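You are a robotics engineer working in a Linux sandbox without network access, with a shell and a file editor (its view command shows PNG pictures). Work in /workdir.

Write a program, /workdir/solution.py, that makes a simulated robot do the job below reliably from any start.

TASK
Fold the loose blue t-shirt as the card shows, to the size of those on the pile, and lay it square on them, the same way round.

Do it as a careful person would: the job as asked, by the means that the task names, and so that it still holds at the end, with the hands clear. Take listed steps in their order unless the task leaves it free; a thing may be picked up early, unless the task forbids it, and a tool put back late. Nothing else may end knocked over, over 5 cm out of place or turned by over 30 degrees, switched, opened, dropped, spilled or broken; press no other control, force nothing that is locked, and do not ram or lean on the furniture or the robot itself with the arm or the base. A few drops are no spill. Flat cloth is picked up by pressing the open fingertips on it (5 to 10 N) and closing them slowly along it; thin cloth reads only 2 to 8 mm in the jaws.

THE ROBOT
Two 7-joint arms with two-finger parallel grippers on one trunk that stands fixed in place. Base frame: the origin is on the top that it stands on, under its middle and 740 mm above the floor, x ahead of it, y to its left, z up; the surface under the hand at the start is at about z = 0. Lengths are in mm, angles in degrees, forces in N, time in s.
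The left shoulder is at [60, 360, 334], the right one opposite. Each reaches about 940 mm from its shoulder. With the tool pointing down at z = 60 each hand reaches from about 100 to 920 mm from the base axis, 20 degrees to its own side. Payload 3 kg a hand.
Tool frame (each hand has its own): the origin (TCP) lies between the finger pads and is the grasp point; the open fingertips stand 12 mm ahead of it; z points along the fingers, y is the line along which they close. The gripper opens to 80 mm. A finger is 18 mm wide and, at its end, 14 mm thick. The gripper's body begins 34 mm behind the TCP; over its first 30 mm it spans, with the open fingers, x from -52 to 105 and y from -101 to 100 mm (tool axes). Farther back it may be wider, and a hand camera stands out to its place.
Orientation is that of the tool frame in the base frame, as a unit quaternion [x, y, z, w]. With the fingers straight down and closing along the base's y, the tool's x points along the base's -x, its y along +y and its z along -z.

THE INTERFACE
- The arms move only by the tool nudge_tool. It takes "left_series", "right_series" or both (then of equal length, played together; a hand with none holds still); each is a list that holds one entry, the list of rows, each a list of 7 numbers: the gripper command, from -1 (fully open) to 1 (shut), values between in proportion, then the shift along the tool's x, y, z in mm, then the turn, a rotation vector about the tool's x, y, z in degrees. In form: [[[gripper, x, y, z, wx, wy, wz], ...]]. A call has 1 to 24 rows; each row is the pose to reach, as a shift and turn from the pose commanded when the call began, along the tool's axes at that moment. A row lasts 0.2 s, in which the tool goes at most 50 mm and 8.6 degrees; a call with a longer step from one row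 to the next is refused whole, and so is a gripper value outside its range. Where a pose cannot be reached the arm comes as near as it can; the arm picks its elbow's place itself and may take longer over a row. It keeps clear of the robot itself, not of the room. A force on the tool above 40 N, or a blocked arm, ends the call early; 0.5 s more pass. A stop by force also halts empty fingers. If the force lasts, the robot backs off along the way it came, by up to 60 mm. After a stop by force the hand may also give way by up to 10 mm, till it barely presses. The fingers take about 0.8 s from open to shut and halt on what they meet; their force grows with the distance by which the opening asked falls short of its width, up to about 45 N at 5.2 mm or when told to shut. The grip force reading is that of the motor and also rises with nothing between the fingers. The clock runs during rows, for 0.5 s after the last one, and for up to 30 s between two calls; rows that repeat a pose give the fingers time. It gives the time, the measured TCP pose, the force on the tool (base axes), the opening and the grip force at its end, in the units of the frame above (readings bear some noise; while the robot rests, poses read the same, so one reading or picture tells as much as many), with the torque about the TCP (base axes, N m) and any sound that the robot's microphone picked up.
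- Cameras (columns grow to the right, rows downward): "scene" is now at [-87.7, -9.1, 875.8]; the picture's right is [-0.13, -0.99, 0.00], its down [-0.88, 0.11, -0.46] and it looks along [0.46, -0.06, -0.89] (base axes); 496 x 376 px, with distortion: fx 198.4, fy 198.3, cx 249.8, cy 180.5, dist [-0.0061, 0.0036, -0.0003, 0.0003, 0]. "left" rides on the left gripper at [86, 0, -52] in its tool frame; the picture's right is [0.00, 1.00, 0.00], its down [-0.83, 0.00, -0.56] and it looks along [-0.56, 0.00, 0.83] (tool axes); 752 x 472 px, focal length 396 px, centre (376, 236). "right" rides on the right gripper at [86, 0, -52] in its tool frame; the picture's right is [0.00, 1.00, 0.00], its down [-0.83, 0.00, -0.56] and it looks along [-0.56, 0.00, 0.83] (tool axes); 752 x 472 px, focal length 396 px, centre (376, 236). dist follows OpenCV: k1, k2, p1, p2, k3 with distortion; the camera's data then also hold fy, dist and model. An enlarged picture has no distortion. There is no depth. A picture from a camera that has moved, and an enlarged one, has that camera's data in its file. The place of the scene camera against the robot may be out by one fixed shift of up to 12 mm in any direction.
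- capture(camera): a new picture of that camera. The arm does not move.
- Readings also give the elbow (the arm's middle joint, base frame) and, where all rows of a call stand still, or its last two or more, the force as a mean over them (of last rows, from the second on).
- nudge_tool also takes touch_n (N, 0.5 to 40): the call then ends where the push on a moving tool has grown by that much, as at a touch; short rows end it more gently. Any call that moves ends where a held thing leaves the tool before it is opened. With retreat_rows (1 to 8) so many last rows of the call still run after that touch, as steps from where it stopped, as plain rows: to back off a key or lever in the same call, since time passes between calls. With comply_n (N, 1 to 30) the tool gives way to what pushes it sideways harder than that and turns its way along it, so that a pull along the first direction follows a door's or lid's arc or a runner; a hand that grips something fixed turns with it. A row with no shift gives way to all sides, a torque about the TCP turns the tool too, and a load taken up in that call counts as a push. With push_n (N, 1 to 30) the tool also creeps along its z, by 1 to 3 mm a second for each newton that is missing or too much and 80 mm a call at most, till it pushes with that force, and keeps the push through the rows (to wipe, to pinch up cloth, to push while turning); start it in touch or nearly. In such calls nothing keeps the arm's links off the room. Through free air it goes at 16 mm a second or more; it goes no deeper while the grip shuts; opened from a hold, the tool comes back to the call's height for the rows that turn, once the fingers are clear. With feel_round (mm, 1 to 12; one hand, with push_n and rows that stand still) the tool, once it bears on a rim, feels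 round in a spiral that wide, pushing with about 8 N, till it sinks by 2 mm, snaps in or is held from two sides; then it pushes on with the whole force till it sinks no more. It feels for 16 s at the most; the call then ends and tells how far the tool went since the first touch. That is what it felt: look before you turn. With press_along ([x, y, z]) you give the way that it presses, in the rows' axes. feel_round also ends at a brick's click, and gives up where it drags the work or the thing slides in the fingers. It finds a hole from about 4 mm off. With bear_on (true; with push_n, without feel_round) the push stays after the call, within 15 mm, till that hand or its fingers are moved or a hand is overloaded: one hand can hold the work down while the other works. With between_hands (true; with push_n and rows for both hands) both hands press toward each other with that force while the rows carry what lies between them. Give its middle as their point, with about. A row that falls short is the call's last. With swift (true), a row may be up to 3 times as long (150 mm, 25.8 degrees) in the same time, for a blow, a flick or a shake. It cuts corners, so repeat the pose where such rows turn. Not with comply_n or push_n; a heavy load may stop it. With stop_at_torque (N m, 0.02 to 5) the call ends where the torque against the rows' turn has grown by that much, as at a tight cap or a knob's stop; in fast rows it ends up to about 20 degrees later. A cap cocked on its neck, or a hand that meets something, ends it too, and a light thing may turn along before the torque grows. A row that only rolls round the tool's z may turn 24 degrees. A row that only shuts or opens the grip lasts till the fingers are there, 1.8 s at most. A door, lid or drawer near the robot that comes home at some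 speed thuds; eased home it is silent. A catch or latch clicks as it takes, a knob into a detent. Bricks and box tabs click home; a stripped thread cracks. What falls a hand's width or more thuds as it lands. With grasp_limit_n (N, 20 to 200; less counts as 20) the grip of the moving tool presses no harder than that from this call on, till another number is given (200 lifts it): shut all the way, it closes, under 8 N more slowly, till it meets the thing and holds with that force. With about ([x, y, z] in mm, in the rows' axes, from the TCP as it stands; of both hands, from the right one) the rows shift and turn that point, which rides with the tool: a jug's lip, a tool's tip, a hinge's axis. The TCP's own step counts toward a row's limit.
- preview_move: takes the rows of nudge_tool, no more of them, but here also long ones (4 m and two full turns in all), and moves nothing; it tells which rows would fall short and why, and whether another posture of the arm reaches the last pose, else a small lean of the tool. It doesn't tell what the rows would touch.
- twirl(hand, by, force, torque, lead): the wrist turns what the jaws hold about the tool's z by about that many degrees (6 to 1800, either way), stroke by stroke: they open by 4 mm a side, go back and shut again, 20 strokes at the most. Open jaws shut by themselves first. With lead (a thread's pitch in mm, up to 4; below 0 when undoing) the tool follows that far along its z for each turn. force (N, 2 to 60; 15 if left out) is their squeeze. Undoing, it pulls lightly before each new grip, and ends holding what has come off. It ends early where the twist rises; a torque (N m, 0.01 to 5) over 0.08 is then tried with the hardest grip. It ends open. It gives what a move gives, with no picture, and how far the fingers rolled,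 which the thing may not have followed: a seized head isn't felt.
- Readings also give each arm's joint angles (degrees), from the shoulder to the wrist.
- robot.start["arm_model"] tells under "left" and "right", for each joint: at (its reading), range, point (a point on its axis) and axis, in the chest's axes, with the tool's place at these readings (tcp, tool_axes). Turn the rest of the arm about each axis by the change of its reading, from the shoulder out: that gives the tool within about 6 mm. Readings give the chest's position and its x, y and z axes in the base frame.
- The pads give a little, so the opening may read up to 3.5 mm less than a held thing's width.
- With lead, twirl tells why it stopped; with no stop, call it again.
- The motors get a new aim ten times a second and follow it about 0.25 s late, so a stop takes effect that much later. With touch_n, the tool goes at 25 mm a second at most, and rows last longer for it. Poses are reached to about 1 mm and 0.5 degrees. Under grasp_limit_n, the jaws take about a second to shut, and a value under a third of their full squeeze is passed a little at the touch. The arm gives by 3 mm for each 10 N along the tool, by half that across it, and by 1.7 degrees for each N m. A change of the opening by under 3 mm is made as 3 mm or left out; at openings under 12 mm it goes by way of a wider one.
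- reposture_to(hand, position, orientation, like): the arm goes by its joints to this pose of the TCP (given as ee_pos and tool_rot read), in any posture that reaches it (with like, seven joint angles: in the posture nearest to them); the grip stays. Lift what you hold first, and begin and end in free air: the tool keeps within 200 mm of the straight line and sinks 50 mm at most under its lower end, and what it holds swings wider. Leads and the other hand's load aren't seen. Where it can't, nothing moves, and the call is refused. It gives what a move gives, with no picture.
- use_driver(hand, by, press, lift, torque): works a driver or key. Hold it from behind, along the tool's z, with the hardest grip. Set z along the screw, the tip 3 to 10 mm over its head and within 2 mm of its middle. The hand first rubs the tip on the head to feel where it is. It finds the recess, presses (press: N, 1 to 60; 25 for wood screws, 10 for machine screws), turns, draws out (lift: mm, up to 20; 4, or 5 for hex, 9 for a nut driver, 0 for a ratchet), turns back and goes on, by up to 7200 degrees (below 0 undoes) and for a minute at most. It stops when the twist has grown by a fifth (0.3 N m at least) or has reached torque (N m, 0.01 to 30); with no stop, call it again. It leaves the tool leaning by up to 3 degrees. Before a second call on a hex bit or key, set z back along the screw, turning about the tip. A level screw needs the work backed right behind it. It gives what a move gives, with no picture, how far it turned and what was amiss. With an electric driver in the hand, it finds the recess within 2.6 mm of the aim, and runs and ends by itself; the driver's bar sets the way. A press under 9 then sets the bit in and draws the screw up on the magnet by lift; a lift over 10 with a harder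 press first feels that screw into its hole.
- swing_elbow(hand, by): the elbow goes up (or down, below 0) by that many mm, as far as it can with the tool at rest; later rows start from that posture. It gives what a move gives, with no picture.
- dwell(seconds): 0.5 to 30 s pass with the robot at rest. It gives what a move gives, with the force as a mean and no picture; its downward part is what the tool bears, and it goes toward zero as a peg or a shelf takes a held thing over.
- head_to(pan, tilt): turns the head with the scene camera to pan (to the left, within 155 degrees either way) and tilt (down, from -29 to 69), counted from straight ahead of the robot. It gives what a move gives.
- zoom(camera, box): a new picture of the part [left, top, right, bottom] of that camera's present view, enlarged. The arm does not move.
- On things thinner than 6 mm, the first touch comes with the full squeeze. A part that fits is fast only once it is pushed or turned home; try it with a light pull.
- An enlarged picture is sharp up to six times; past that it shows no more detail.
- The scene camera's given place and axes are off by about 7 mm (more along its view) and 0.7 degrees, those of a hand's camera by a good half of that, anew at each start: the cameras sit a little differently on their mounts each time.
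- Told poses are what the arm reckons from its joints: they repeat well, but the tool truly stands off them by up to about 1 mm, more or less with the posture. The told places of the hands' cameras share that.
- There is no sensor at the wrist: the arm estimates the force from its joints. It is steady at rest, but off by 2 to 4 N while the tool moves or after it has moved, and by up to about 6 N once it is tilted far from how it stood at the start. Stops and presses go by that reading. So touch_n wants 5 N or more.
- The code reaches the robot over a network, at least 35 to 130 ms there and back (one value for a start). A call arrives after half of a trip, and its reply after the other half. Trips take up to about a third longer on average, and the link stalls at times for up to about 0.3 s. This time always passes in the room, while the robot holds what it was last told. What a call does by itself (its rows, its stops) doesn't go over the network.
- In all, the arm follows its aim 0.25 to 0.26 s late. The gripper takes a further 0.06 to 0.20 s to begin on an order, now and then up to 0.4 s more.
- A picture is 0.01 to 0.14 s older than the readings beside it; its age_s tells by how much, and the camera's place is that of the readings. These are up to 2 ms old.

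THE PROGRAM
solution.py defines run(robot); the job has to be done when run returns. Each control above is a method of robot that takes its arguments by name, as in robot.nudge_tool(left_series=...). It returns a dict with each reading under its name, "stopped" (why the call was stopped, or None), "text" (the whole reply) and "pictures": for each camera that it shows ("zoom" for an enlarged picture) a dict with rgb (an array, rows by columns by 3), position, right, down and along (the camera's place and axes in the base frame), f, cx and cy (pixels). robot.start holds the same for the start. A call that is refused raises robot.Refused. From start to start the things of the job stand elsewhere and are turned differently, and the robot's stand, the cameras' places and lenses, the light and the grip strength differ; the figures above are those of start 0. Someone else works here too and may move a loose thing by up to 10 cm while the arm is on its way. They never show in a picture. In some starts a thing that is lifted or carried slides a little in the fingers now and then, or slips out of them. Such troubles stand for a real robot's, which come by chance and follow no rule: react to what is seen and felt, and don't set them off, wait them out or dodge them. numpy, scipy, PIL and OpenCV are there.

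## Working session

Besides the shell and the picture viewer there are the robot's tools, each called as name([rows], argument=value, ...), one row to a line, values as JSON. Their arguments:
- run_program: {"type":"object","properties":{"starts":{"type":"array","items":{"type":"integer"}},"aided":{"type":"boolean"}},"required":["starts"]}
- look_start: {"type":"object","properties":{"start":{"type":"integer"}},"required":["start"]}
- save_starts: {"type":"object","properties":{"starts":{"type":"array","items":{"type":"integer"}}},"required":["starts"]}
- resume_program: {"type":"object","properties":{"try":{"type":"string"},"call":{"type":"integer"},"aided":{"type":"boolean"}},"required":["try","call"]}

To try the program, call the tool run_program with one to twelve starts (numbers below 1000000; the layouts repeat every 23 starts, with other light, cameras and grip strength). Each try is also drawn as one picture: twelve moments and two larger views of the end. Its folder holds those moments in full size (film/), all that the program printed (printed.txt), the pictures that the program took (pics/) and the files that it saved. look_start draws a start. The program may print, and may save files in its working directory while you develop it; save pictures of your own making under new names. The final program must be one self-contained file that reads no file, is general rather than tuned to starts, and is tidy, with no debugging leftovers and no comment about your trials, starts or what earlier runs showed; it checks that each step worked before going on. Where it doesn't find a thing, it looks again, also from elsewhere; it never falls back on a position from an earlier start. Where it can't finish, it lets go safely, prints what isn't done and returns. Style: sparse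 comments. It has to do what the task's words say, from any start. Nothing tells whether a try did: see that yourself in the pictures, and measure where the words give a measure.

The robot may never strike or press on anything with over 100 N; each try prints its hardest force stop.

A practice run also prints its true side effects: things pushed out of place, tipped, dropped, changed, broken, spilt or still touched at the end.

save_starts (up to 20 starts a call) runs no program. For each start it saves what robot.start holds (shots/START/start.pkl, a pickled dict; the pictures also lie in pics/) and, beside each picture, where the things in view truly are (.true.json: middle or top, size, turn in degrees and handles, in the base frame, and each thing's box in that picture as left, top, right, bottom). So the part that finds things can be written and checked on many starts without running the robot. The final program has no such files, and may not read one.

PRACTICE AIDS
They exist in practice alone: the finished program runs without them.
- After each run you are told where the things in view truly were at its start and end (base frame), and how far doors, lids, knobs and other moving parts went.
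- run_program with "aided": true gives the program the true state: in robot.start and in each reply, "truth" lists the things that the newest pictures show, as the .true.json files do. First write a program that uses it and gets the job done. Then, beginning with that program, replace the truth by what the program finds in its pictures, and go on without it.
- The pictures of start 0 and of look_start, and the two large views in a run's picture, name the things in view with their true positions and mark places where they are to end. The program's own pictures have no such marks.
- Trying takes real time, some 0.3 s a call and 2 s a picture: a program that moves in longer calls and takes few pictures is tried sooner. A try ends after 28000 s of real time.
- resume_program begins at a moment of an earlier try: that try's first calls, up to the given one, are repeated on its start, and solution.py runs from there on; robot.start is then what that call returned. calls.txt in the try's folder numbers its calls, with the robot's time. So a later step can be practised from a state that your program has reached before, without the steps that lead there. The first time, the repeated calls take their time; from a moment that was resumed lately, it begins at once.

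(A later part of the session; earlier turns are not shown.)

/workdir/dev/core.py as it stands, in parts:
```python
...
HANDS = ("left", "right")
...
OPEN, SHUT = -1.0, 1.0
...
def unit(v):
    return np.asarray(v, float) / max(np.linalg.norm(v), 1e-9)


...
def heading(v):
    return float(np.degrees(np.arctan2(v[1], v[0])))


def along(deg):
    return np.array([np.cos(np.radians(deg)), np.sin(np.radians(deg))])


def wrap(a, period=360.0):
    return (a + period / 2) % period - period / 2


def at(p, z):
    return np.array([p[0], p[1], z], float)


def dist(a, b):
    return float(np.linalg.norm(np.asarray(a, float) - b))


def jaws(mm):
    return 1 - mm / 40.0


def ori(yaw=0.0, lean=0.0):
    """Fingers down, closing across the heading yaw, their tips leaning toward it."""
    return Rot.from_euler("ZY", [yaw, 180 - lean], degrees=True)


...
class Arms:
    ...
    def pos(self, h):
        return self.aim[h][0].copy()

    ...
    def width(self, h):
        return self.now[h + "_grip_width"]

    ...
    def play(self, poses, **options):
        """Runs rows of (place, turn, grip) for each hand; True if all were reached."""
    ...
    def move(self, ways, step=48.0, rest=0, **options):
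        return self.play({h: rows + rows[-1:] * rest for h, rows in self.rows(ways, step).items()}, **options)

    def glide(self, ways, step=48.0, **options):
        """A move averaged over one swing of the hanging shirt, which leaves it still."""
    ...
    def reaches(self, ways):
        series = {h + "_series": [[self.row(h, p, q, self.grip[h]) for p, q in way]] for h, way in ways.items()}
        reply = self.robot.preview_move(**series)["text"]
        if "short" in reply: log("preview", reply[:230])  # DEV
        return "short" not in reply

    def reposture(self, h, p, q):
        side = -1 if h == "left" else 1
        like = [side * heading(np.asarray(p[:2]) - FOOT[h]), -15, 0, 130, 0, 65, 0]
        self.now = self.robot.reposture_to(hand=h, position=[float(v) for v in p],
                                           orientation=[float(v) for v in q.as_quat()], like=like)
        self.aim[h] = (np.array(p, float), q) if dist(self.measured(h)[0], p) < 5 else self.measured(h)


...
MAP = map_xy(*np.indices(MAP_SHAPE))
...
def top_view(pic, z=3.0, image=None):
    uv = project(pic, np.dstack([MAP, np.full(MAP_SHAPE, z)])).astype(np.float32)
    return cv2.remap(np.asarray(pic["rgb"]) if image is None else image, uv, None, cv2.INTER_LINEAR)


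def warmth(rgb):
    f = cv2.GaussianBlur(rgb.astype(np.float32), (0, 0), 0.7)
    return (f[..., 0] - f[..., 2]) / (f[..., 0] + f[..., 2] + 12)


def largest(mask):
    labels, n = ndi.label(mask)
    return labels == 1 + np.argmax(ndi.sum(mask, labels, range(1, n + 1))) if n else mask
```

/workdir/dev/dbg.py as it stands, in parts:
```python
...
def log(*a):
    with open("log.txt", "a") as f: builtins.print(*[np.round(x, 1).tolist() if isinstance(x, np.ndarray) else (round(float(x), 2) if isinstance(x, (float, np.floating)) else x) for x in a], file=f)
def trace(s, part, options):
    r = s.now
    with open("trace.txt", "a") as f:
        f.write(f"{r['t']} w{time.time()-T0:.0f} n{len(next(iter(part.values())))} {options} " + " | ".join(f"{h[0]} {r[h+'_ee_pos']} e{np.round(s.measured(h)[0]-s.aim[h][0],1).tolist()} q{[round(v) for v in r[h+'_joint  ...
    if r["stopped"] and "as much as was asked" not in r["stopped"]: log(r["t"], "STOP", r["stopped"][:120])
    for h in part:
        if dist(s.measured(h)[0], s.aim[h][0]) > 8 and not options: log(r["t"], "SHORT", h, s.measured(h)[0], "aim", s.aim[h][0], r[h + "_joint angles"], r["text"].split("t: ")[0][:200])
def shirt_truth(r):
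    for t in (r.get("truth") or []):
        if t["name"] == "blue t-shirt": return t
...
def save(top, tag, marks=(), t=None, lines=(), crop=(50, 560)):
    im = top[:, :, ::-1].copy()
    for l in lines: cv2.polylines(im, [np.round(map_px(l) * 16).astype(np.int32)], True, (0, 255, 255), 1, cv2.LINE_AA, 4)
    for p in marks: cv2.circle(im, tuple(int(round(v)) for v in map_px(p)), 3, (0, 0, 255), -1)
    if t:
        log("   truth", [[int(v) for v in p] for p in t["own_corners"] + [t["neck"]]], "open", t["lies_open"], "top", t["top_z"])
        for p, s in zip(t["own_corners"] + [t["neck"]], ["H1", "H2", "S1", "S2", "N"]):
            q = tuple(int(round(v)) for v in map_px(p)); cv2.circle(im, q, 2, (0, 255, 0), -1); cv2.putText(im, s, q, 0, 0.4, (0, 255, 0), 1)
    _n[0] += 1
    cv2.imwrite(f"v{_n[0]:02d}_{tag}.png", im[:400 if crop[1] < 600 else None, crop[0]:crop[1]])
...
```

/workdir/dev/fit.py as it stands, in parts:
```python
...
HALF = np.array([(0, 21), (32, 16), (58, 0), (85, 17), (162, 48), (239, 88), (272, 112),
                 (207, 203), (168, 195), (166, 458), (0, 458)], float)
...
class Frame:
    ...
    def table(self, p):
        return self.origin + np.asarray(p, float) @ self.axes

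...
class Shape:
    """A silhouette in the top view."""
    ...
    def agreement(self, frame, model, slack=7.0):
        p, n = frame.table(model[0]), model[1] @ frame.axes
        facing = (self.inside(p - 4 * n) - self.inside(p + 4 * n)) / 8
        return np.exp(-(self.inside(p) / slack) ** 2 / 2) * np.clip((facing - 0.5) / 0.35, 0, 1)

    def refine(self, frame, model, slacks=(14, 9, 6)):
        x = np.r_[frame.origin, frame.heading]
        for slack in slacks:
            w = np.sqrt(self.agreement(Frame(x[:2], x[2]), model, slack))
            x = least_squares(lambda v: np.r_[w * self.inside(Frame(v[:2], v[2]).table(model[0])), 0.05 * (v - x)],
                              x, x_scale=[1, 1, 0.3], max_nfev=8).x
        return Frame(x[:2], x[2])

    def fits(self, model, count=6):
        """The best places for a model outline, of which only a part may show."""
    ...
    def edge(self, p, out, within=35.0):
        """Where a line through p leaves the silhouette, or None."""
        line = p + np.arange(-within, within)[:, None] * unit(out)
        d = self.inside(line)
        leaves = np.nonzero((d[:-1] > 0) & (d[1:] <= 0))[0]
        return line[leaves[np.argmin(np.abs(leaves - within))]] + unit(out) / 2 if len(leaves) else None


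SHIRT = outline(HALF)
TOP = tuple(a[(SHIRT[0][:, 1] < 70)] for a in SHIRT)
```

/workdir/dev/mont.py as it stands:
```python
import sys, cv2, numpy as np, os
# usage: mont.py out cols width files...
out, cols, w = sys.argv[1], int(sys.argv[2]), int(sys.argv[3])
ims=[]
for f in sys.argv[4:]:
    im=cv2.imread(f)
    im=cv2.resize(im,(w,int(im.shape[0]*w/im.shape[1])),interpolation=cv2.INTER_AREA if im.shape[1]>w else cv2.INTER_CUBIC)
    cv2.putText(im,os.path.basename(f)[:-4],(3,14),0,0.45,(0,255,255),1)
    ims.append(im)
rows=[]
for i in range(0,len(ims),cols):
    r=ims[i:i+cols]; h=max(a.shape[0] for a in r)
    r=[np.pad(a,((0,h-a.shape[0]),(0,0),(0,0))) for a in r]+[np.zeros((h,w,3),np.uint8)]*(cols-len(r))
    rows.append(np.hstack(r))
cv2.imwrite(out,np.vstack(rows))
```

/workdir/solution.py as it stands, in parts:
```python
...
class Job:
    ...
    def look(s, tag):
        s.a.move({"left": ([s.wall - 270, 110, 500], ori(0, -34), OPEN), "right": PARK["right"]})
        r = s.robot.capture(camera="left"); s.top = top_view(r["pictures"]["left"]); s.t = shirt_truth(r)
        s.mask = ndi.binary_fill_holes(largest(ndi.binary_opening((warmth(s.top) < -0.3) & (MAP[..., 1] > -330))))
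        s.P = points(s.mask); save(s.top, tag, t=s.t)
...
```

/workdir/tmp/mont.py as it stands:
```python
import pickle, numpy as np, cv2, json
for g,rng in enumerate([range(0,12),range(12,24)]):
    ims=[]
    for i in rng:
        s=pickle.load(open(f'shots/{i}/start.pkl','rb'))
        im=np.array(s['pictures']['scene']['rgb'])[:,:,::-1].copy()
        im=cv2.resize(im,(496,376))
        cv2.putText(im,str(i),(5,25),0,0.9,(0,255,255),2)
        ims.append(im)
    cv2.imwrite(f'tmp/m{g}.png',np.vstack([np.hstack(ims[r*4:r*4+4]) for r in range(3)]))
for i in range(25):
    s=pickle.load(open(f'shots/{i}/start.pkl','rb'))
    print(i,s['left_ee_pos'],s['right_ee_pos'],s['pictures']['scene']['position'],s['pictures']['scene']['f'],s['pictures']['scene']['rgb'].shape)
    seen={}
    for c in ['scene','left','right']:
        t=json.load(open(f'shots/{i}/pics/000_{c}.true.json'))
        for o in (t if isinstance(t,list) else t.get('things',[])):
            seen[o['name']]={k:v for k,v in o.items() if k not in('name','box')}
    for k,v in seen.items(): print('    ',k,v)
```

View /workdir/tmp/m.png

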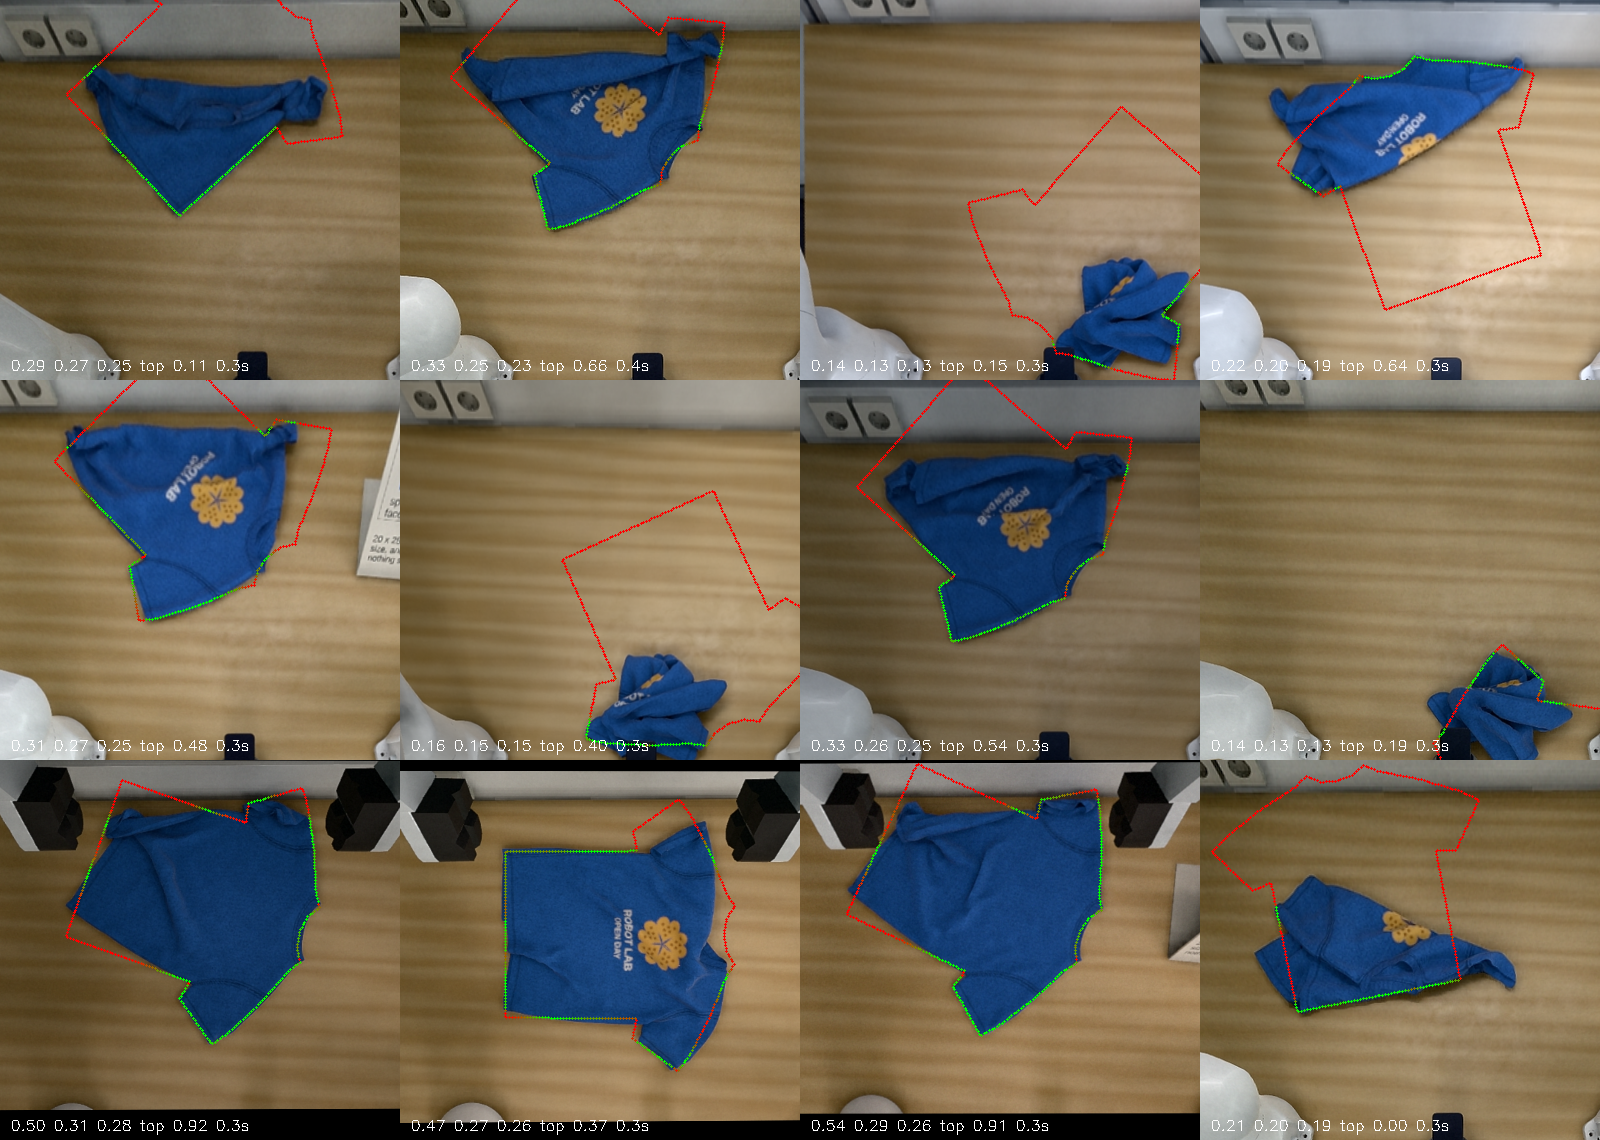

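```bash
cd /workdir && cat > dev/e11.py <<'EOF'
PARK = {"left": ([430, 390, 370], ori(0)), "right": ([400, -320, 400], ori(0))}
def path(*pts): return {h: [p[h] for p in pts] for h in HANDS}
def facing(h, across):
    """closes along `across`"""
    mid = -30 if h == "left" else 30
    return wrap(heading(across) + 90 - mid * 2, 180) + mid * 2
class Job:
    def __init__(s, robot):
        s.robot = robot; s.a = Arms(robot); s.wall = 738
    def look(s, tag):
        for h in HANDS:
            if abs(s.a.now[h + "_joint angles"][2]) > 30: s.a.reposture(h, *PARK[h])
        s.a.move({"left": ([s.wall - 270, 80, 500], ori(0, -34), OPEN), "right": PARK["right"]})
        r = s.robot.capture(camera="left"); s.top = top_view(r["pictures"]["left"]); s.t = shirt_truth(r)
        s.shape = Shape(ndi.binary_fill_holes(largest(ndi.binary_opening((warmth(s.top) < -0.3) & (MAP[..., 1] > -330)))))
        s.f = s.shape.fits(SHIRT)[0]
        save(s.top, tag, t=s.t, lines=[s.f.table(np.vstack([HALF, HALF[::-1] * [-1, 1]]))]); log(tag, s.shape.agreement(s.f, SHIRT).mean())
    def pinch(s, spots, mm=36):
        a = s.a
        a.move({h: [(at(p, 200), q, jaws(mm)), (at(p, 30),)] for h, (p, q) in spots.items()})
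        low = {h: 12 * abs(q.apply([0, 0, 1])[2]) + 9 * abs(q.apply([1, 0, 0])[2]) for h, (p, q) in spots.items()}
        a.play({h: [(at(p, low[h] + z), q, g) for z, g in [(10, jaws(mm)), (4, jaws(mm)), (0.8, jaws(mm)), (0.8, jaws(mm)), (0.8, SHUT), (0.8, SHUT)]] for h, (p, q) in spots.items()})
        log("pinch", a.now["t"], {h: (a.now[h + "_ee_pos"], a.width(h), a.now[h + "_wrist_force"][2]) for h in spots})
        if min(a.width(h) for h in spots) < 1: raise SystemExit
    def let_go(s, hands=HANDS):
        a = s.a
        a.move({h: [(None, None, jaws(30)), (a.pos(h) + [0, 0, 60],), (at(a.pos(h), 300),), PARK[h]] for h in hands})
    def top_lay(s, v, bias, tag):
        a = s.a; f = s.shape.refine(s.f, TOP)
        u = np.interp(v, HALF[2:7, 0], HALF[2:7, 1])
        P = []
        for sg in (1, -1):
            e = s.shape.edge(f.table([sg * v, u]), -f.down)
            P.append(e + f.down * 10)
        P.sort(key=lambda p: -p[1])
        turn = wrap(90 - heading(P[0] - P[1]))
        yaw = {"left": -90 - turn, "right": 90 - turn}
        s.pinch({h: (p, ori(yaw[h])) for h, p in zip(HANDS, P)})
        L = dist(*P); log("L", L, "turn", turn)
        L = 2 * v + 2; yc = 50; D = 458 - u; x0 = 200
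        def pair(x, z, b=bias, L=L): return {"left": ([x, yc + L / 2, z], ori(-90 + b)), "right": ([x, yc - L / 2, z], ori(90 - b))}
        a.glide(path(pair(400, D + 60), pair(x0, D + 45)))
        r = s.robot.capture(camera="scene"); log("hang", shirt_truth(r)["own_corners"], a.width("left"), a.width("right"), D + 45)
        a.glide(path(pair(x0, D + 10), pair(x0 + 50, D - 20), pair(x0 + D - 110, 135), pair(x0 + D + 5, 24, 0)))
        s.let_go(); s.look(tag)
def run(robot):
    j = Job(robot); j.look("a")
    j.top_lay(160, 0, "v160")
    j.top_lay(160, 35, "v160b35")
    j.top_lay(200, 0, "v200")
    j.top_lay(185, 20, "v185b20")
EOF
cat dev/core.py dev/fit.py dev/dbg.py dev/e11.py > solution.py
```

```text
(no output)
```

resume_program(try="010_start1", call=23, aided=true)

```text
start 1: the program crashed; ended at 103 s after 20 calls; force stops 5, the hardest at 40 N; side effects: none; picture: runs/014_start1/film.png
truly, at the start (base frame, mm): blue t-shirt middle [180.0, -105.0, 26.0], its own corners (two of the hem, then the upper outer ends) [[121.0, -112.0, 6.0], [159.0, -74.0, 2.0], [181.0, -140.0, 1.0], [219.0, 36.0, 7.0]], the middle of its top edge [229.0, -79.0, 2.0], 20% lying open; folding card middle [557.0, -654.0, 133.0], turned -104.0 degrees; folded blue t-shirt middle [181.0, -579.0, 52.0], turned -71.0 degrees
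truly, at the end (base frame, mm): blue t-shirt middle [585.0, 103.0, 10.0], its own corners (two of the hem, then the upper outer ends) [[592.0, 219.0, 2.0], [686.0, 353.0, 2.0], [339.0, 181.0, 9.0], [659.0, -140.0, 33.0]], the middle of its top edge [492.0, -64.0, 2.0], 60% lying open
Traceback (most recent call last):
  File "solution.py", line 357, in run
    j.top_lay(200, 0, "v200")
    ~~~~~~~~~^^^^^^^^^^^^^^^^
  File "solution.py", line 345, in top_lay
    s.pinch({h: (p, ori(yaw[h])) for h, p in zip(HANDS, P)})
    ~~~~~~~^^^^^^^^^^^^^^^^^^^^^^^^^^^^^^^^^^^^^^^^^^^^^^^^^
  File "solution.py", line 329, in pinch
    a.play({h: [(at(p, low[h] + z), q, g) for z, g in [(10, jaws(mm)), (4, jaws(mm)), (0.8, jaws(mm)), (0.8, jaws(mm)), (0.8, SHUT), (0.8, SHUT)]] for h, (p, q) in spots.items()})
    ~~~~~~^^^^^^^^^^^^^^^^^^^^^^^^^^^^^^^^^^^^^^^^^^^^^^^^^^^^^^^^^^^^^^^^^^^^^^^^^^^^^^^^^^^^^^^^^^^^^^^^^^^^^^^^^^^^^^^^^^^^^^^^^^^^^^^^^^^^^^^^^^^^^^^^^^^^^^^^^^^^^^^^^^^^^^^^^
  File "solution.py", line 84, in play
    self.now = self.robot.nudge_tool(**series, **options)
               ~~~~~~~~~~~~~~~~~~~~~^^^^^^^^^^^^^^^^^^^^^
Refused: row 1 steps farther than a row can; nothing moved
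```

```bash
cd /workdir && cat runs/014_start1/log.txt; python dev/mont.py tmp/m.png 4 450 $(ls runs/014_start1/pics/*scene.png | tail -4) $(ls runs/014_start1/v0*.png | tail -4)
```

```text
   truth [[587, 219, 2], [686, 352, 2], [339, 181, 9], [663, -141, 35], [492, -64, 2]] open 0.57 top 48.0
a 0.33
56.7 STOP stopped in row 22 (right hand): the force on the tool passed its limit at 40 N (the readings are from after the stop); t
56.7 SHORT left [375.3, 56.7, 60.0] aim [376.4, 57.3, 30.0] [18.2, 17.8, 21.7, 147.1, -21.1, 18.1, 27.0] 
56.7 SHORT right [646.5, -111.9, 61.0] aim [647.6, -113.0, 30.0] [9.4, 38.9, 14.0, 106.6, -15.2, 36.2, -115.2] 
57.6 STOP stopped in row 2 (right hand): the force on the tool passed its limit at 40 N (the readings are from after the stop); th
57.6 SHORT left [377.9, 55.5, 54.2] aim [376.4, 57.3, 12.8] [18.8, 19.1, 20.7, 146.4, -22.9, 17.4, 28.3] 
57.6 SHORT right [650.0, -111.5, 59.6] aim [647.6, -113.0, 12.8] [9.9, 39.3, 13.4, 106.1, -15.9, 35.6, -114.3] 
pinch 57.6 {'left': ([377.9, 55.5, 54.2], 36.5, -1.1), 'right': ([650.0, -111.5, 59.6], 35.7, -0.4)}
L 320.26 turn -57.88
hang [[587.0, 219.0, 2.0], [686.0, 352.0, 2.0], [339.0, 181.0, 9.0], [663.0, -141.0, 35.0]] 0.0 0.0 455.81
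   truth [[591, 219, 2], [686, 353, 2], [339, 181, 9], [660, -141, 33], [492, -64, 2]] open 0.59 top 48.0
v160 0.33
80.0 STOP stopped in row 22 (right hand): the force on the tool passed its limit at 40 N (the readings are from after the stop); t
80.0 SHORT left [375.7, 57.9, 59.8] aim [376.5, 58.5, 30.0] [13.8, 18.4, 25.2, 147.0, -25.6, 18.6, 30.2] 
80.0 SHORT right [649.0, -111.1, 61.3] aim [647.7, -111.8, 30.0] [6.4, 39.8, 17.2, 105.6, -18.1, 37.3, -113.7] 
81.0 STOP stopped in row 2 (right hand): the force on the tool passed its limit at 40 N (the readings are from after the stop); th
81.0 SHORT left [378.0, 56.9, 40.5] aim [376.5, 58.5, 12.8] [16.4, 22.1, 21.5, 145.6, -29.7, 16.2, 33.1] 
81.0 SHORT right [652.7, -110.6, 56.1] aim [647.7, -111.8, 12.8] [8.6, 39.7, 14.6, 107.1, -21.1, 32.5, -109.7] 
pinch 81.0 {'left': ([378.0, 56.9, 40.5], 36.1, -0.9), 'right': ([652.7, -110.6, 56.1], 36.1, 1.0)}
L 320.26 turn -57.89
hang [[591.0, 219.0, 2.0], [686.0, 353.0, 2.0], [339.0, 181.0, 9.0], [660.0, -141.0, 33.0]] 0.0 0.0 455.81
   truth [[592, 219, 2], [686, 353, 2], [339, 181, 9], [659, -140, 33], [492, -64, 2]] open 0.6 top 46.0
v160b35 0.33
103.0 STOP stopped in row 19 (right hand): the force on the tool passed its limit at 40 N (the readings are from after the stop); t
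103.0 SHORT left [363.5, 100.2, 214.2] aim [358.7, 101.0, 30.0] [-9.1, -21.1, 51.4, 152.0, 23.6, 46.1, -14.4] 
103.0 SHORT right [661.1, -158.2, 208.8] aim [671.4, -150.4, 30.0] [-6.7, 25.3, 27.8, 105.9, -13.8, 52.9, -107.9] 
```

View /workdir/tmp/m.png

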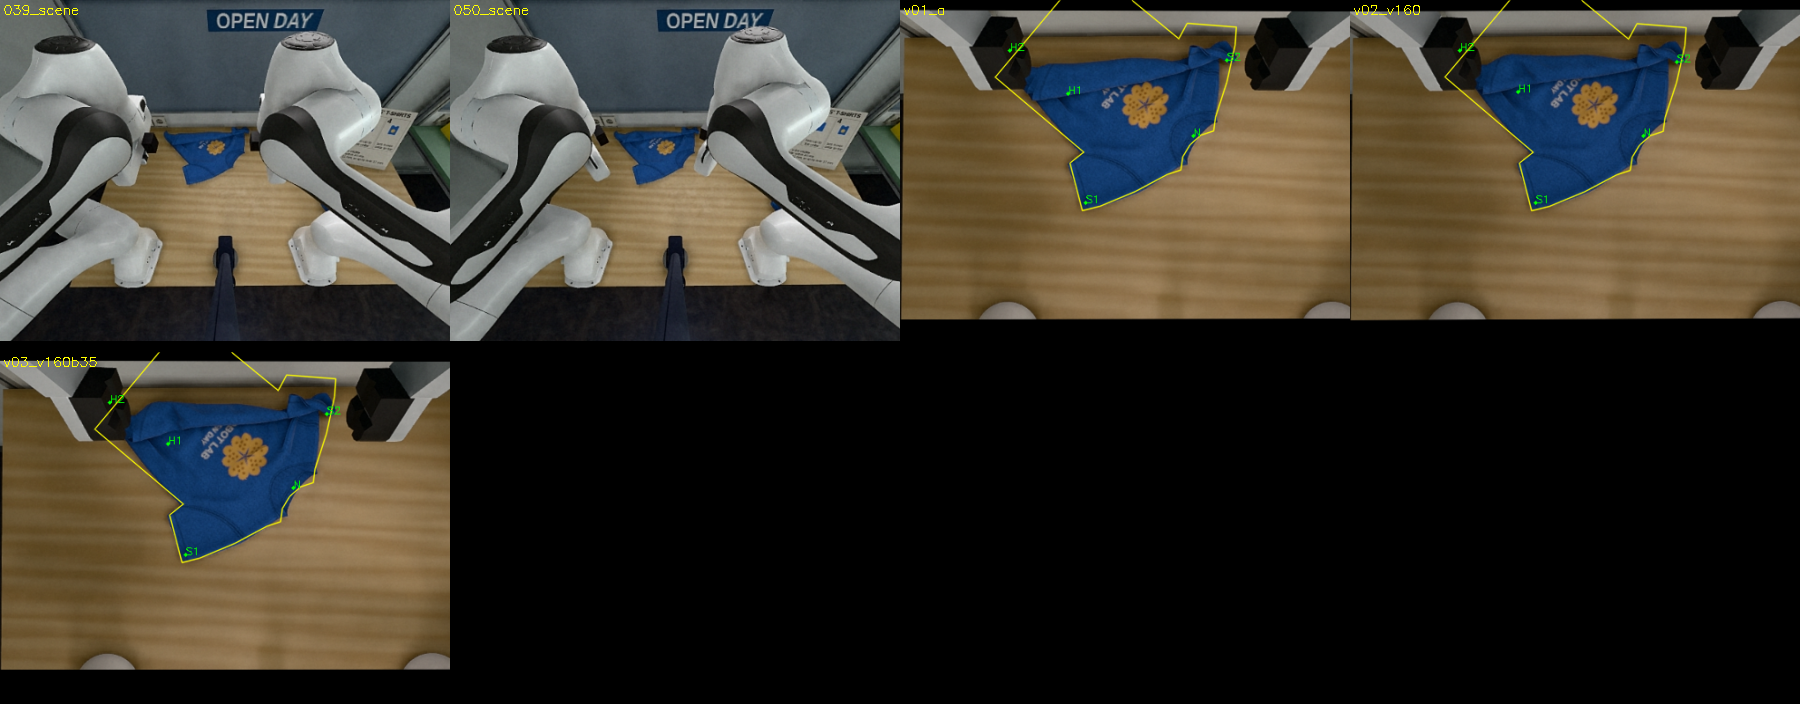

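```bash
cd /workdir && python - <<'EOF'
s = open('dev/e11.py').read()
s = s.replace('''        s.pinch({h: (p, ori(yaw[h])) for h, p in zip(HANDS, P)})''', '''        R = 90
        if turn < -30: yaw["right"] -= 180; R = -60
        s.pinch({h: (p, ori(yaw[h])) for h, p in zip(HANDS, P)})''').replace("ori(90 - b))", "ori(R - b))").replace("x0 = 200", "x0 = s.wall - 120 - D")
s = s.replace("if min(a.width(h) for h in spots) < 1:", "if not all(1 < a.width(h) < 20 for h in spots):")
open('dev/e11.py', 'w').write(s)
EOF
cat dev/core.py dev/fit.py dev/dbg.py dev/e11.py > solution.py
```

```text
(no output)
```

resume_program(try="010_start1", call=23, aided=true)

```text
start 1: the program ran to its end; ended at 57 s after 4 calls; force stops 0; side effects: crew shirt is still touched; picture: runs/015_start1/film.png
truly, at the start (base frame, mm): blue t-shirt middle [180.0, -105.0, 26.0], its own corners (two of the hem, then the upper outer ends) [[121.0, -112.0, 6.0], [159.0, -74.0, 2.0], [181.0, -140.0, 1.0], [219.0, 36.0, 7.0]], the middle of its top edge [229.0, -79.0, 2.0], 20% lying open; folding card middle [557.0, -654.0, 133.0], turned -104.0 degrees; folded blue t-shirt middle [181.0, -579.0, 52.0], turned -71.0 degrees
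truly, at the end (base frame, mm): blue t-shirt middle [573.0, 95.0, 10.0], its own corners (two of the hem, then the upper outer ends) [[585.0, 213.0, 2.0], [670.0, 353.0, 2.0], [332.0, 166.0, 10.0], [648.0, -155.0, 17.0]], the middle of its top edge [487.0, -69.0, 2.0], 57% lying open
```

```bash
cd /workdir && cut -c1-200 runs/015_start1/log.txt; python dev/mont.py tmp/m.png 4 450 $(ls runs/015_start1/pics/*scene.png | tail -4) $(ls runs/015_start1/v0*.png | tail -4)
```

```text
   truth [[587, 219, 2], [686, 352, 2], [339, 181, 9], [663, -141, 35], [492, -64, 2]] open 0.57 top 48.0
a 0.33
pinch 57.0 {'left': ([376.0, 56.9, 14.3], 1.5, 3.5), 'right': ([647.0, -111.2, 15.4], 0.0, 5.1)}ls: cannot access 'runs/015_start1/pics/*scene.png': No such file or directory
```

View /workdir/tmp/m.png

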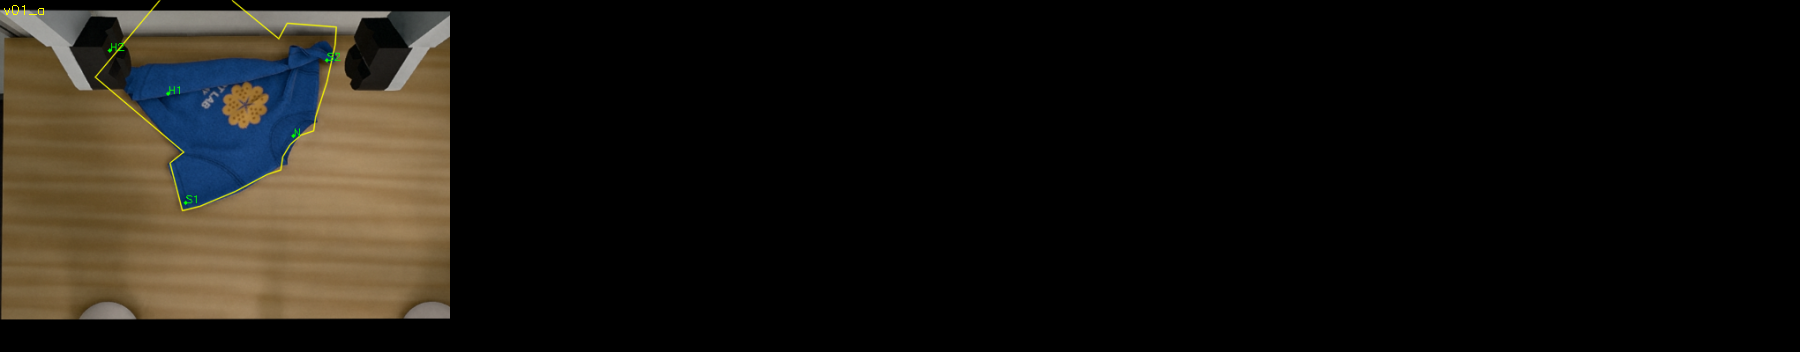

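```bash
cd /workdir && cat > dev/e12.py <<'EOF'
def run(robot):
    a = Arms(robot)
    spots = {"left": (np.array([440., 270]), along(148)), "right": (np.array([318., -26]), along(-135))}
    Q = {"left": ori(-122), "right": ori(135)}
    a.move({h: (at(p, 200), Q[h], jaws(36)) for h, (p, out) in spots.items()})
    n = 0
    for mm, off, dz, slow in [(36, 10, .8, 0), (36, 16, .8, 0), (36, 22, .8, 0), (36, 28, .8, 0), (28, 21, .8, 0), (22, 17, .8, 0), (36, 10, -1, 0), (36, 10, .8, 1), (28, 15, .8, 0), (44, 16, .8, 0), (28, 21, 2, 0), (28, 26, -1, 0)]:
        a.move({h: (at(p, 110), Q[h], jaws(mm)) for h, (p, out) in spots.items()})
        P = {}
        for h, (p, out) in spots.items():
            r = robot.capture(camera=h); top = top_view(r["pictures"][h])
            sh = Shape(largest(ndi.binary_opening(warmth(top) < -0.25)))
            e = sh.edge(p, out); P[h] = e - out * off; spots[h] = (e, out)
            if n == 0: save(top, h, [e])
        n += 1
        a.move({h: (at(P[h], 30),) for h in HANDS})
        g = jaws(mm); gs = [(g * 2 + 1) / 3, (g + 2) / 3, SHUT, SHUT] if slow else [SHUT, SHUT]
        a.play({h: [(at(P[h], 12 + z), Q[h], gg) for z, gg in [(10, g), (4, g), (dz, g), (dz, g)] + [(dz, x) for x in gs]] for h in HANDS})
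        w = [(a.width(h), a.now[h + "_ee_pos"][2], a.now[h + "_wrist_force"][2]) for h in HANDS]
        a.move({h: (at(P[h] - spots[h][1] * 20, 70),) for h in HANDS})
        log(mm, off, dz, slow, w, [a.width(h) for h in HANDS], {h: np.round(spots[h][0]).tolist() for h in HANDS})
        if n in (1, 4, 5): robot.capture(camera="left")
        a.move({h: [(at(P[h], 18),), (None, None, jaws(mm)), (at(P[h], 60),)] for h in HANDS})
EOF
cat dev/core.py dev/fit.py dev/dbg.py dev/e12.py > solution.py
```

```text
(no output)
```

resume_program(try="010_start1", call=35)

```text
start 1: the program ran to its end; ended at 239 s after 88 calls; force stops 0; side effects: none; picture: runs/016_start1/film.png
truly, at the start (base frame, mm): blue t-shirt middle [180.0, -105.0, 26.0], its own corners (two of the hem, then the upper outer ends) [[121.0, -112.0, 6.0], [159.0, -74.0, 2.0], [181.0, -140.0, 1.0], [219.0, 36.0, 7.0]], the middle of its top edge [229.0, -79.0, 2.0], 20% lying open; folding card middle [557.0, -654.0, 133.0], turned -104.0 degrees; folded blue t-shirt middle [181.0, -579.0, 52.0], turned -71.0 degrees
truly, at the end (base frame, mm): blue t-shirt middle [491.0, 88.0, 7.0], its own corners (two of the hem, then the upper outer ends) [[461.0, 328.0, 2.0], [649.0, 312.0, 15.0], [634.0, -48.0, 16.0], [292.0, 0.0, 1.0]], the middle of its top edge [435.0, -116.0, 2.0], 73% lying open
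```

```bash
cd /workdir && cut -c1-200 runs/016_start1/log.txt; ls runs/016_start1/pics/*left.png | tail -15 | tr '\n' ' '; python dev/mont.py tmp/m.png 3 600 $(ls runs/016_start1/pics/*left.png | tail -15 | sed -n '1p;2p;3p;6p;8p;9p')
```

```text
36 10 0.8 0 [(2.3, 14.8, 3.4), (2.3, 15.4, 1.8)] [2.3, 2.3] {'left': [443.0, 268.0], 'right': [327.0, -17.0]}
36 16 0.8 0 [(3.4, 14.2, 4.6), (3.4, 15.1, 1.5)] [3.4, 3.0] {'left': [441.0, 269.0], 'right': [326.0, -18.0]}
36 22 0.8 0 [(3.4, 14.4, 3.6), (4.6, 15.5, 1.0)] [3.4, 4.2] {'left': [438.0, 271.0], 'right': [323.0, -21.0]}
36 28 0.8 0 [(4.6, 15.2, 5.3), (4.2, 16.9, 4.0)] [4.2, 3.4] {'left': [443.0, 268.0], 'right': [333.0, -11.0]}
28 21 0.8 0 [(6.5, 15.3, 6.5), (4.9, 16.2, 4.4)] [4.9, 4.6] {'left': [447.0, 265.0], 'right': [332.0, -12.0]}
22 17 0.8 0 [(6.8, 15.2, 6.9), (6.5, 15.8, 1.9)] [4.9, 5.3] {'left': [451.0, 263.0], 'right': [335.0, -9.0]}
36 10 -1 0 [(3.4, 16.1, 13.0), (4.9, 15.0, 4.0)] [3.4, 4.6] {'left': [444.0, 268.0], 'right': [335.0, -9.0]}
36 10 0.8 1 [(7.2, 15.5, 7.7), (4.6, 14.9, 1.4)] [4.9, 4.6] {'left': [443.0, 268.0], 'right': [331.0, -13.0]}
28 15 0.8 0 [(5.3, 14.7, 2.3), (4.6, 15.1, 1.6)] [5.3, 4.2] {'left': [442.0, 269.0], 'right': [327.0, -17.0]}
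44 16 0.8 0 [(5.3, 14.8, 2.2), (4.6, 15.1, 2.1)] [5.3, 4.6] {'left': [438.0, 271.0], 'right': [324.0, -20.0]}
28 21 2 0 [(4.9, 15.2, 3.2), (4.9, 16.2, 0.8)] [4.6, 4.9] {'left': [432.0, 275.0], 'right': [313.0, -31.0]}
28 26 -1 0 [(4.2, 15.4, 10.3), (4.6, 15.8, 10.3)] [3.8, 4.6] {'left': [434.0, 274.0], 'right': [314.0, -30.0]}
runs/016_start1/pics/052_left.png runs/016_start1/pics/058_left.png runs/016_start1/pics/061_left.png runs/016_start1/pics/070_left.png runs/016_start1/pics/078_left.png runs/016_start1/pics/085_left.png runs/016_start1/pics/089_left.png runs/016_start1/pics/095_left.png runs/016_start1/pics/098_left.png runs/016_start1/pics/107_left.png runs/016_start1/pics/114_left.png runs/016_start1/pics/123_left.png runs/016_start1/pics/131_left.png runs/016_start1/pics/139_left.png runs/016_start1/pics/146_left.png 
```

View /workdir/tmp/m.png

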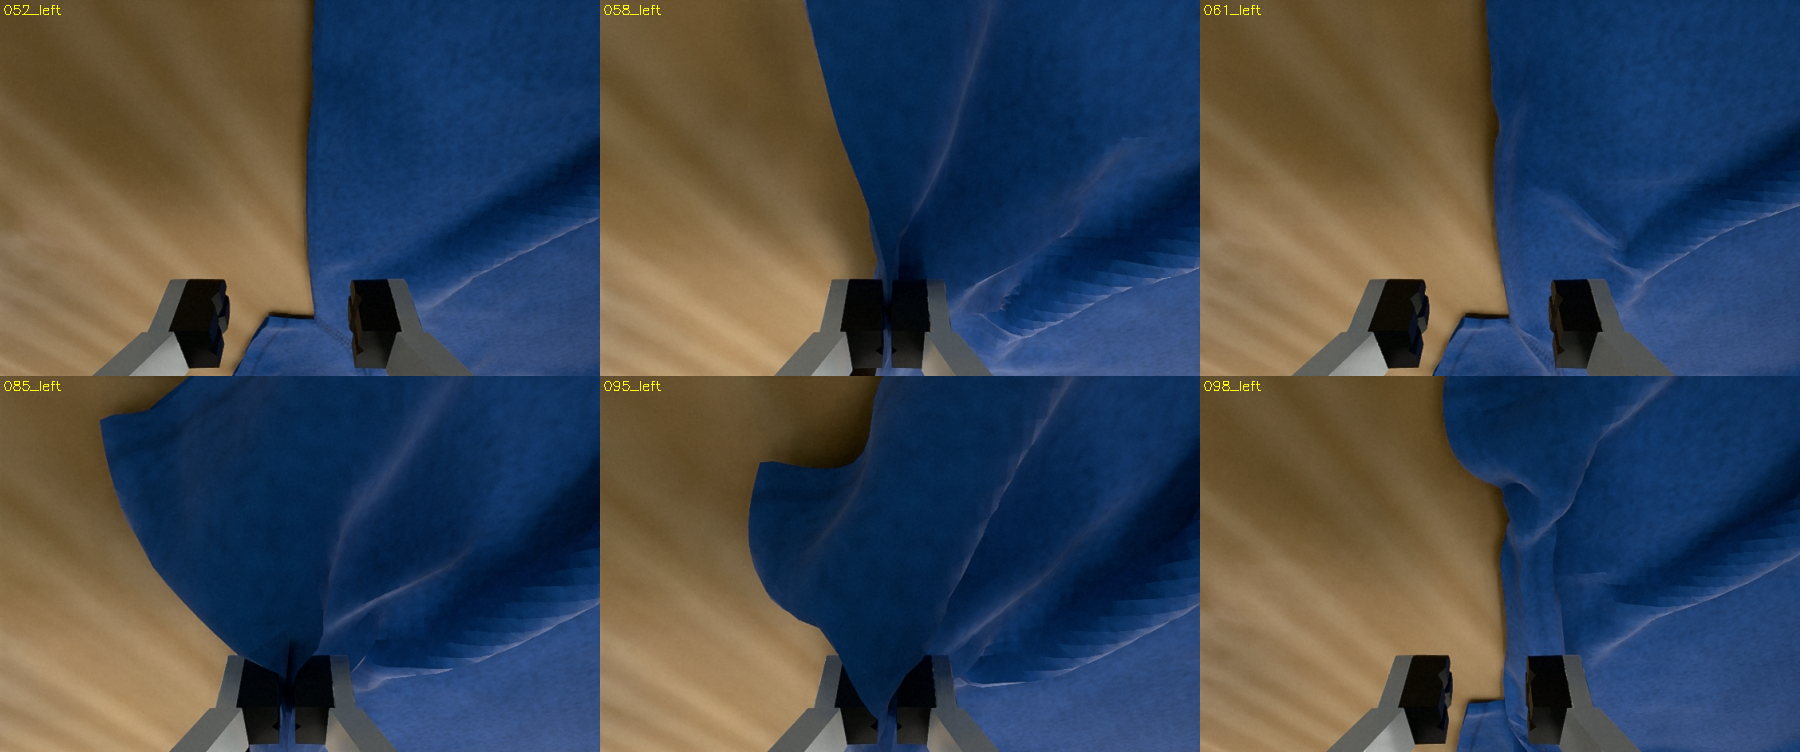

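```bash
cd /workdir && python - <<'EOF'
s = open('dev/e11.py').read()
s = s.replace('''        a.move({h: [(at(p, 200), q, jaws(mm)), (at(p, 30),)] for h, (p, q) in spots.items()})
''', '''        a.move({h: [(at(p, 220), q, jaws(mm)), (at(p, 120),)] for h, (p, q, out) in spots.items()})
        for h, (p, q, out) in spots.items():
            top = top_view(s.robot.capture(camera=h)["pictures"][h])
            e = Shape(largest(ndi.binary_opening(warmth(top) < -0.25))).edge(p, out)
            log("  fine", h, e - p); spots[h] = (e - out * 12, q)
        a.move({h: (at(p, 30),) for h, (p, q) in spots.items()})
''').replace("P.append(e + f.down * 10)", "P.append(e)").replace("(p, ori(yaw[h]))", "(p, ori(yaw[h]), -f.down)")
open('dev/e11.py', 'w').write(s)
EOF
cat dev/core.py dev/fit.py dev/dbg.py dev/e11.py > solution.py
```

```text
(no output)
```

resume_program(try="010_start1", call=23, aided=true)

```text
start 1: the program crashed; ended at 115 s after 25 calls; force stops 0; side effects: none; picture: runs/017_start1/film.png
truly, at the start (base frame, mm): blue t-shirt middle [180.0, -105.0, 26.0], its own corners (two of the hem, then the upper outer ends) [[121.0, -112.0, 6.0], [159.0, -74.0, 2.0], [181.0, -140.0, 1.0], [219.0, 36.0, 7.0]], the middle of its top edge [229.0, -79.0, 2.0], 20% lying open; folding card middle [557.0, -654.0, 133.0], turned -104.0 degrees; folded blue t-shirt middle [181.0, -579.0, 52.0], turned -71.0 degrees
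truly, at the end (base frame, mm): blue t-shirt middle [495.0, 32.0, 7.0], its own corners (two of the hem, then the upper outer ends) [[311.0, -176.0, 11.0], [243.0, 141.0, 10.0], [561.0, 265.0, 1.0], [608.0, -156.0, 31.0]], the middle of its top edge [548.0, 105.0, 21.0], 73% lying open
Traceback (most recent call last):
  File "solution.py", line 364, in run
    j.top_lay(200, 0, "v200")
    ~~~~~~~~~^^^^^^^^^^^^^^^^
  File "solution.py", line 347, in top_lay
    P.sort(key=lambda p: -p[1])
    ~~~~~~^^^^^^^^^^^^^^^^^^^^^
  File "solution.py", line 347, in <lambda>
    P.sort(key=lambda p: -p[1])
                          ~^^^
TypeError: 'NoneType' object is not subscriptable
```

```bash
cd /workdir && cut -c1-200 runs/017_start1/log.txt; python dev/mont.py tmp/m.png 4 450 $(ls runs/017_start1/pics/*scene.png | tail -4) $(ls runs/017_start1/v0*.png | tail -4)
```

```text
   truth [[587, 219, 2], [686, 352, 2], [339, 181, 9], [663, -141, 35], [492, -64, 2]] open 0.57 top 48.0
a 0.33
  fine left [4.8, 7.0]
  fine right [7.1, 10.3]
pinch 62.8 {'left': ([382.0, 65.2, 14.5], 2.7, 4.3), 'right': ([656.7, -98.2, 19.9], 2.3, 10.7)}
L 320.26 turn -57.9
hang [[191.0, -154.0, 89.0], [226.0, 166.0, 23.0], [250.0, 229.0, 344.0], [208.0, -149.0, 405.0]] 2.7 2.3 455.81
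   truth [[281, -149, 5], [221, 158, 9], [551, 244, 1], [584, -152, 18], [528, 112, 22]] open 0.73 top 35.0
v160 0.42
  fine left [2.5, 0.2]
  fine right [5.5, 0.5]
pinch 91.2 {'left': ([607.3, 215.5, 13.9], 6.1, 4.1), 'right': ([598.3, -104.3, 16.0], 4.6, 7.5)}
L 322.37 turn 1.96
hang [[187.0, -172.0, 128.0], [216.0, 151.0, 54.0], [179.0, 270.0, 394.0], [170.0, -132.0, 452.0]] 4.2 4.2 455.81
   truth [[311, -176, 11], [243, 141, 10], [561, 265, 1], [608, -156, 31], [548, 105, 21]] open 0.73 top 37.0
v160b35 0.38
```

View /workdir/tmp/m.png

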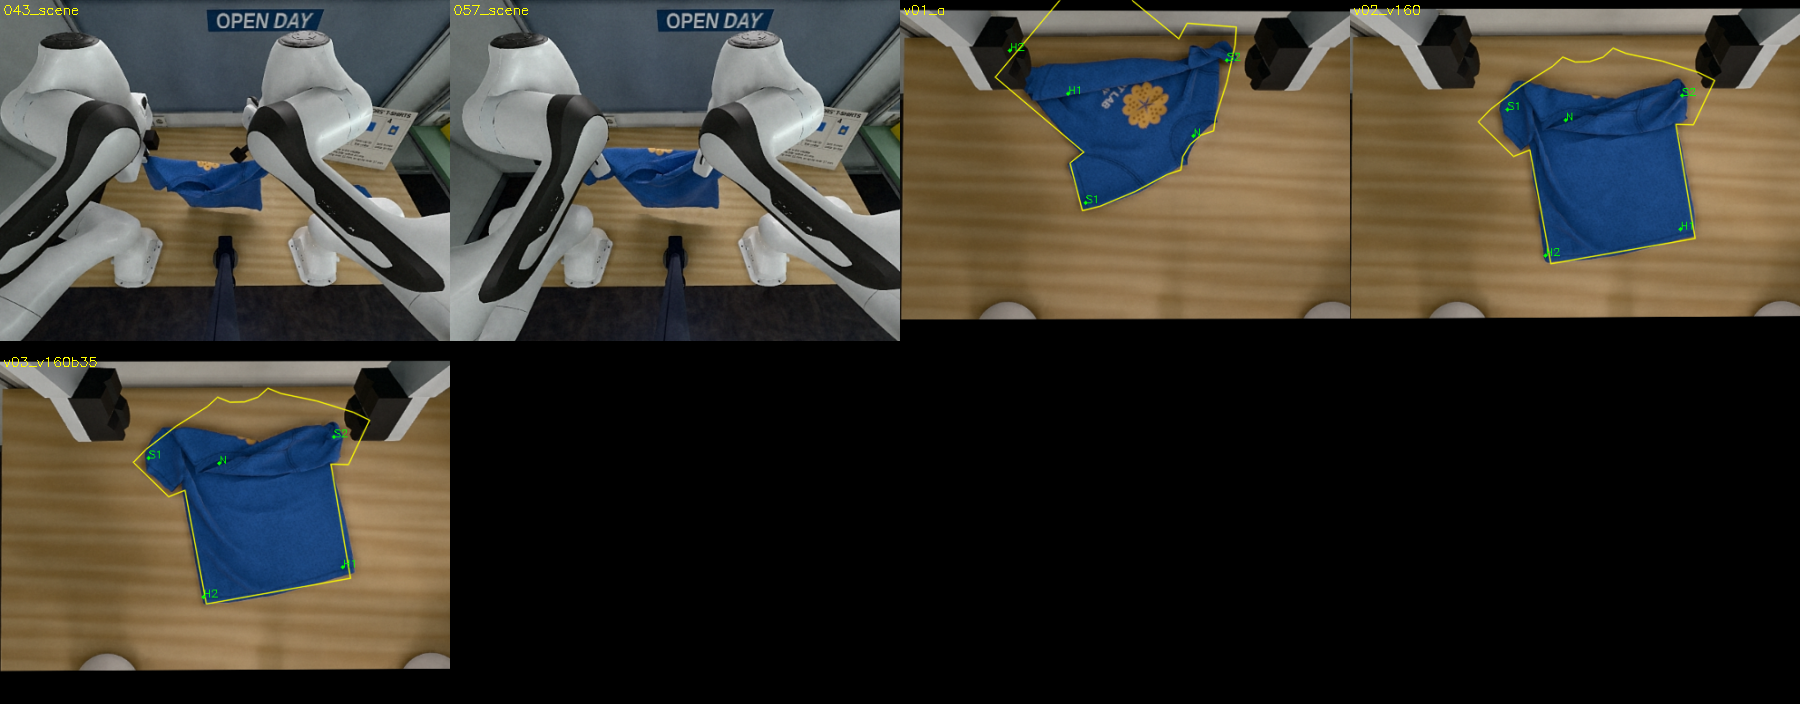

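```bash
cd /workdir && python - <<'EOF'
s = open('dev/e11.py').read()
s = s[:s.index("    def top_lay")] + '''    def lay(s, L, D, R, bias, tag):
        a = s.a; yc = 20; x0 = s.wall - 125 - D
        def pair(x, z, b=bias, L=L): return {"left": ([x, yc + L / 2, z], ori(R["left"] + b)), "right": ([x, yc - L / 2, z], ori(R["right"] - b))}
        a.glide(path(pair(x0 + 120, D * 0.55), pair(x0 + 60, D + 45), pair(x0, D + 45)))
        r = s.robot.capture(camera="scene"); log("hang", shirt_truth(r)["own_corners"], a.width("left"), a.width("right"), D + 45)
        a.glide(path(pair(x0, D + 10), pair(x0 + 50, D - 20), pair(x0 + D - 110, 135), pair(x0 + D + 10, 22, 0)))
        s.let_go(); s.look(tag)
    def top_lay(s, v, bias, tag):
        a = s.a; f = s.shape.refine(s.f, TOP)
        u = np.interp(v, HALF[2:7, 0], HALF[2:7, 1])
        P = sorted((f.table([sg * v, u]) for sg in (1, -1)), key=lambda p: -p[1])
        turn = wrap(90 - heading(P[0] - P[1]))
        R = {"left": -90, "right": 90}
        s.pinch({h: (p, ori(R[h] - turn), -f.down) for h, p in zip(HANDS, P)})
        log("L", dist(a.pos("left"), a.pos("right")))
        s.lay(2 * v + 2, 458 - u, R, bias, tag)
    def hem_lay(s, tag):
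        a = s.a; f = s.f
        P = sorted((f.table([sg * 150, 458]) for sg in (1, -1)), key=lambda p: -p[1])
        turn = wrap(90 - heading(P[0] - P[1]))
        R = {"left": -90, "right": 90}; spots = {}
        for h, p in zip(HANDS, P):
            spots[h] = (p, ori(R[h] - turn), f.down)
            if not a.reaches({h: [(at(p, 150), spots[h][1]), (at(p + [8, 0], 13), spots[h][1])]}):
                R[h] = 0; out = unit(p - f.table([0, 458])); spots[h] = (p + out * 16 - f.down * 16, ori(-turn, -25), out)
        s.pinch(spots)
        L = dist(a.pos("left"), a.pos("right")); log("L", L)
        s.lay(L + 2, 455, R, 0, tag)
def run(robot):
    j = Job(robot); j.look("a")
    j.hem_lay("hem")
    j.top_lay(160, 0, "v160")
    j.hem_lay("hem")
    j.top_lay(190, 0, "v190")
'''
open('dev/e13.py', 'w').write(s)
EOF
cat dev/core.py dev/fit.py dev/dbg.py dev/e13.py > solution.py; tail -3 runs/017_start1/calls.txt
```

```text
46 112.4 s reposture_to
47 114.7 s nudge_tool
48 114.8 s capture
```

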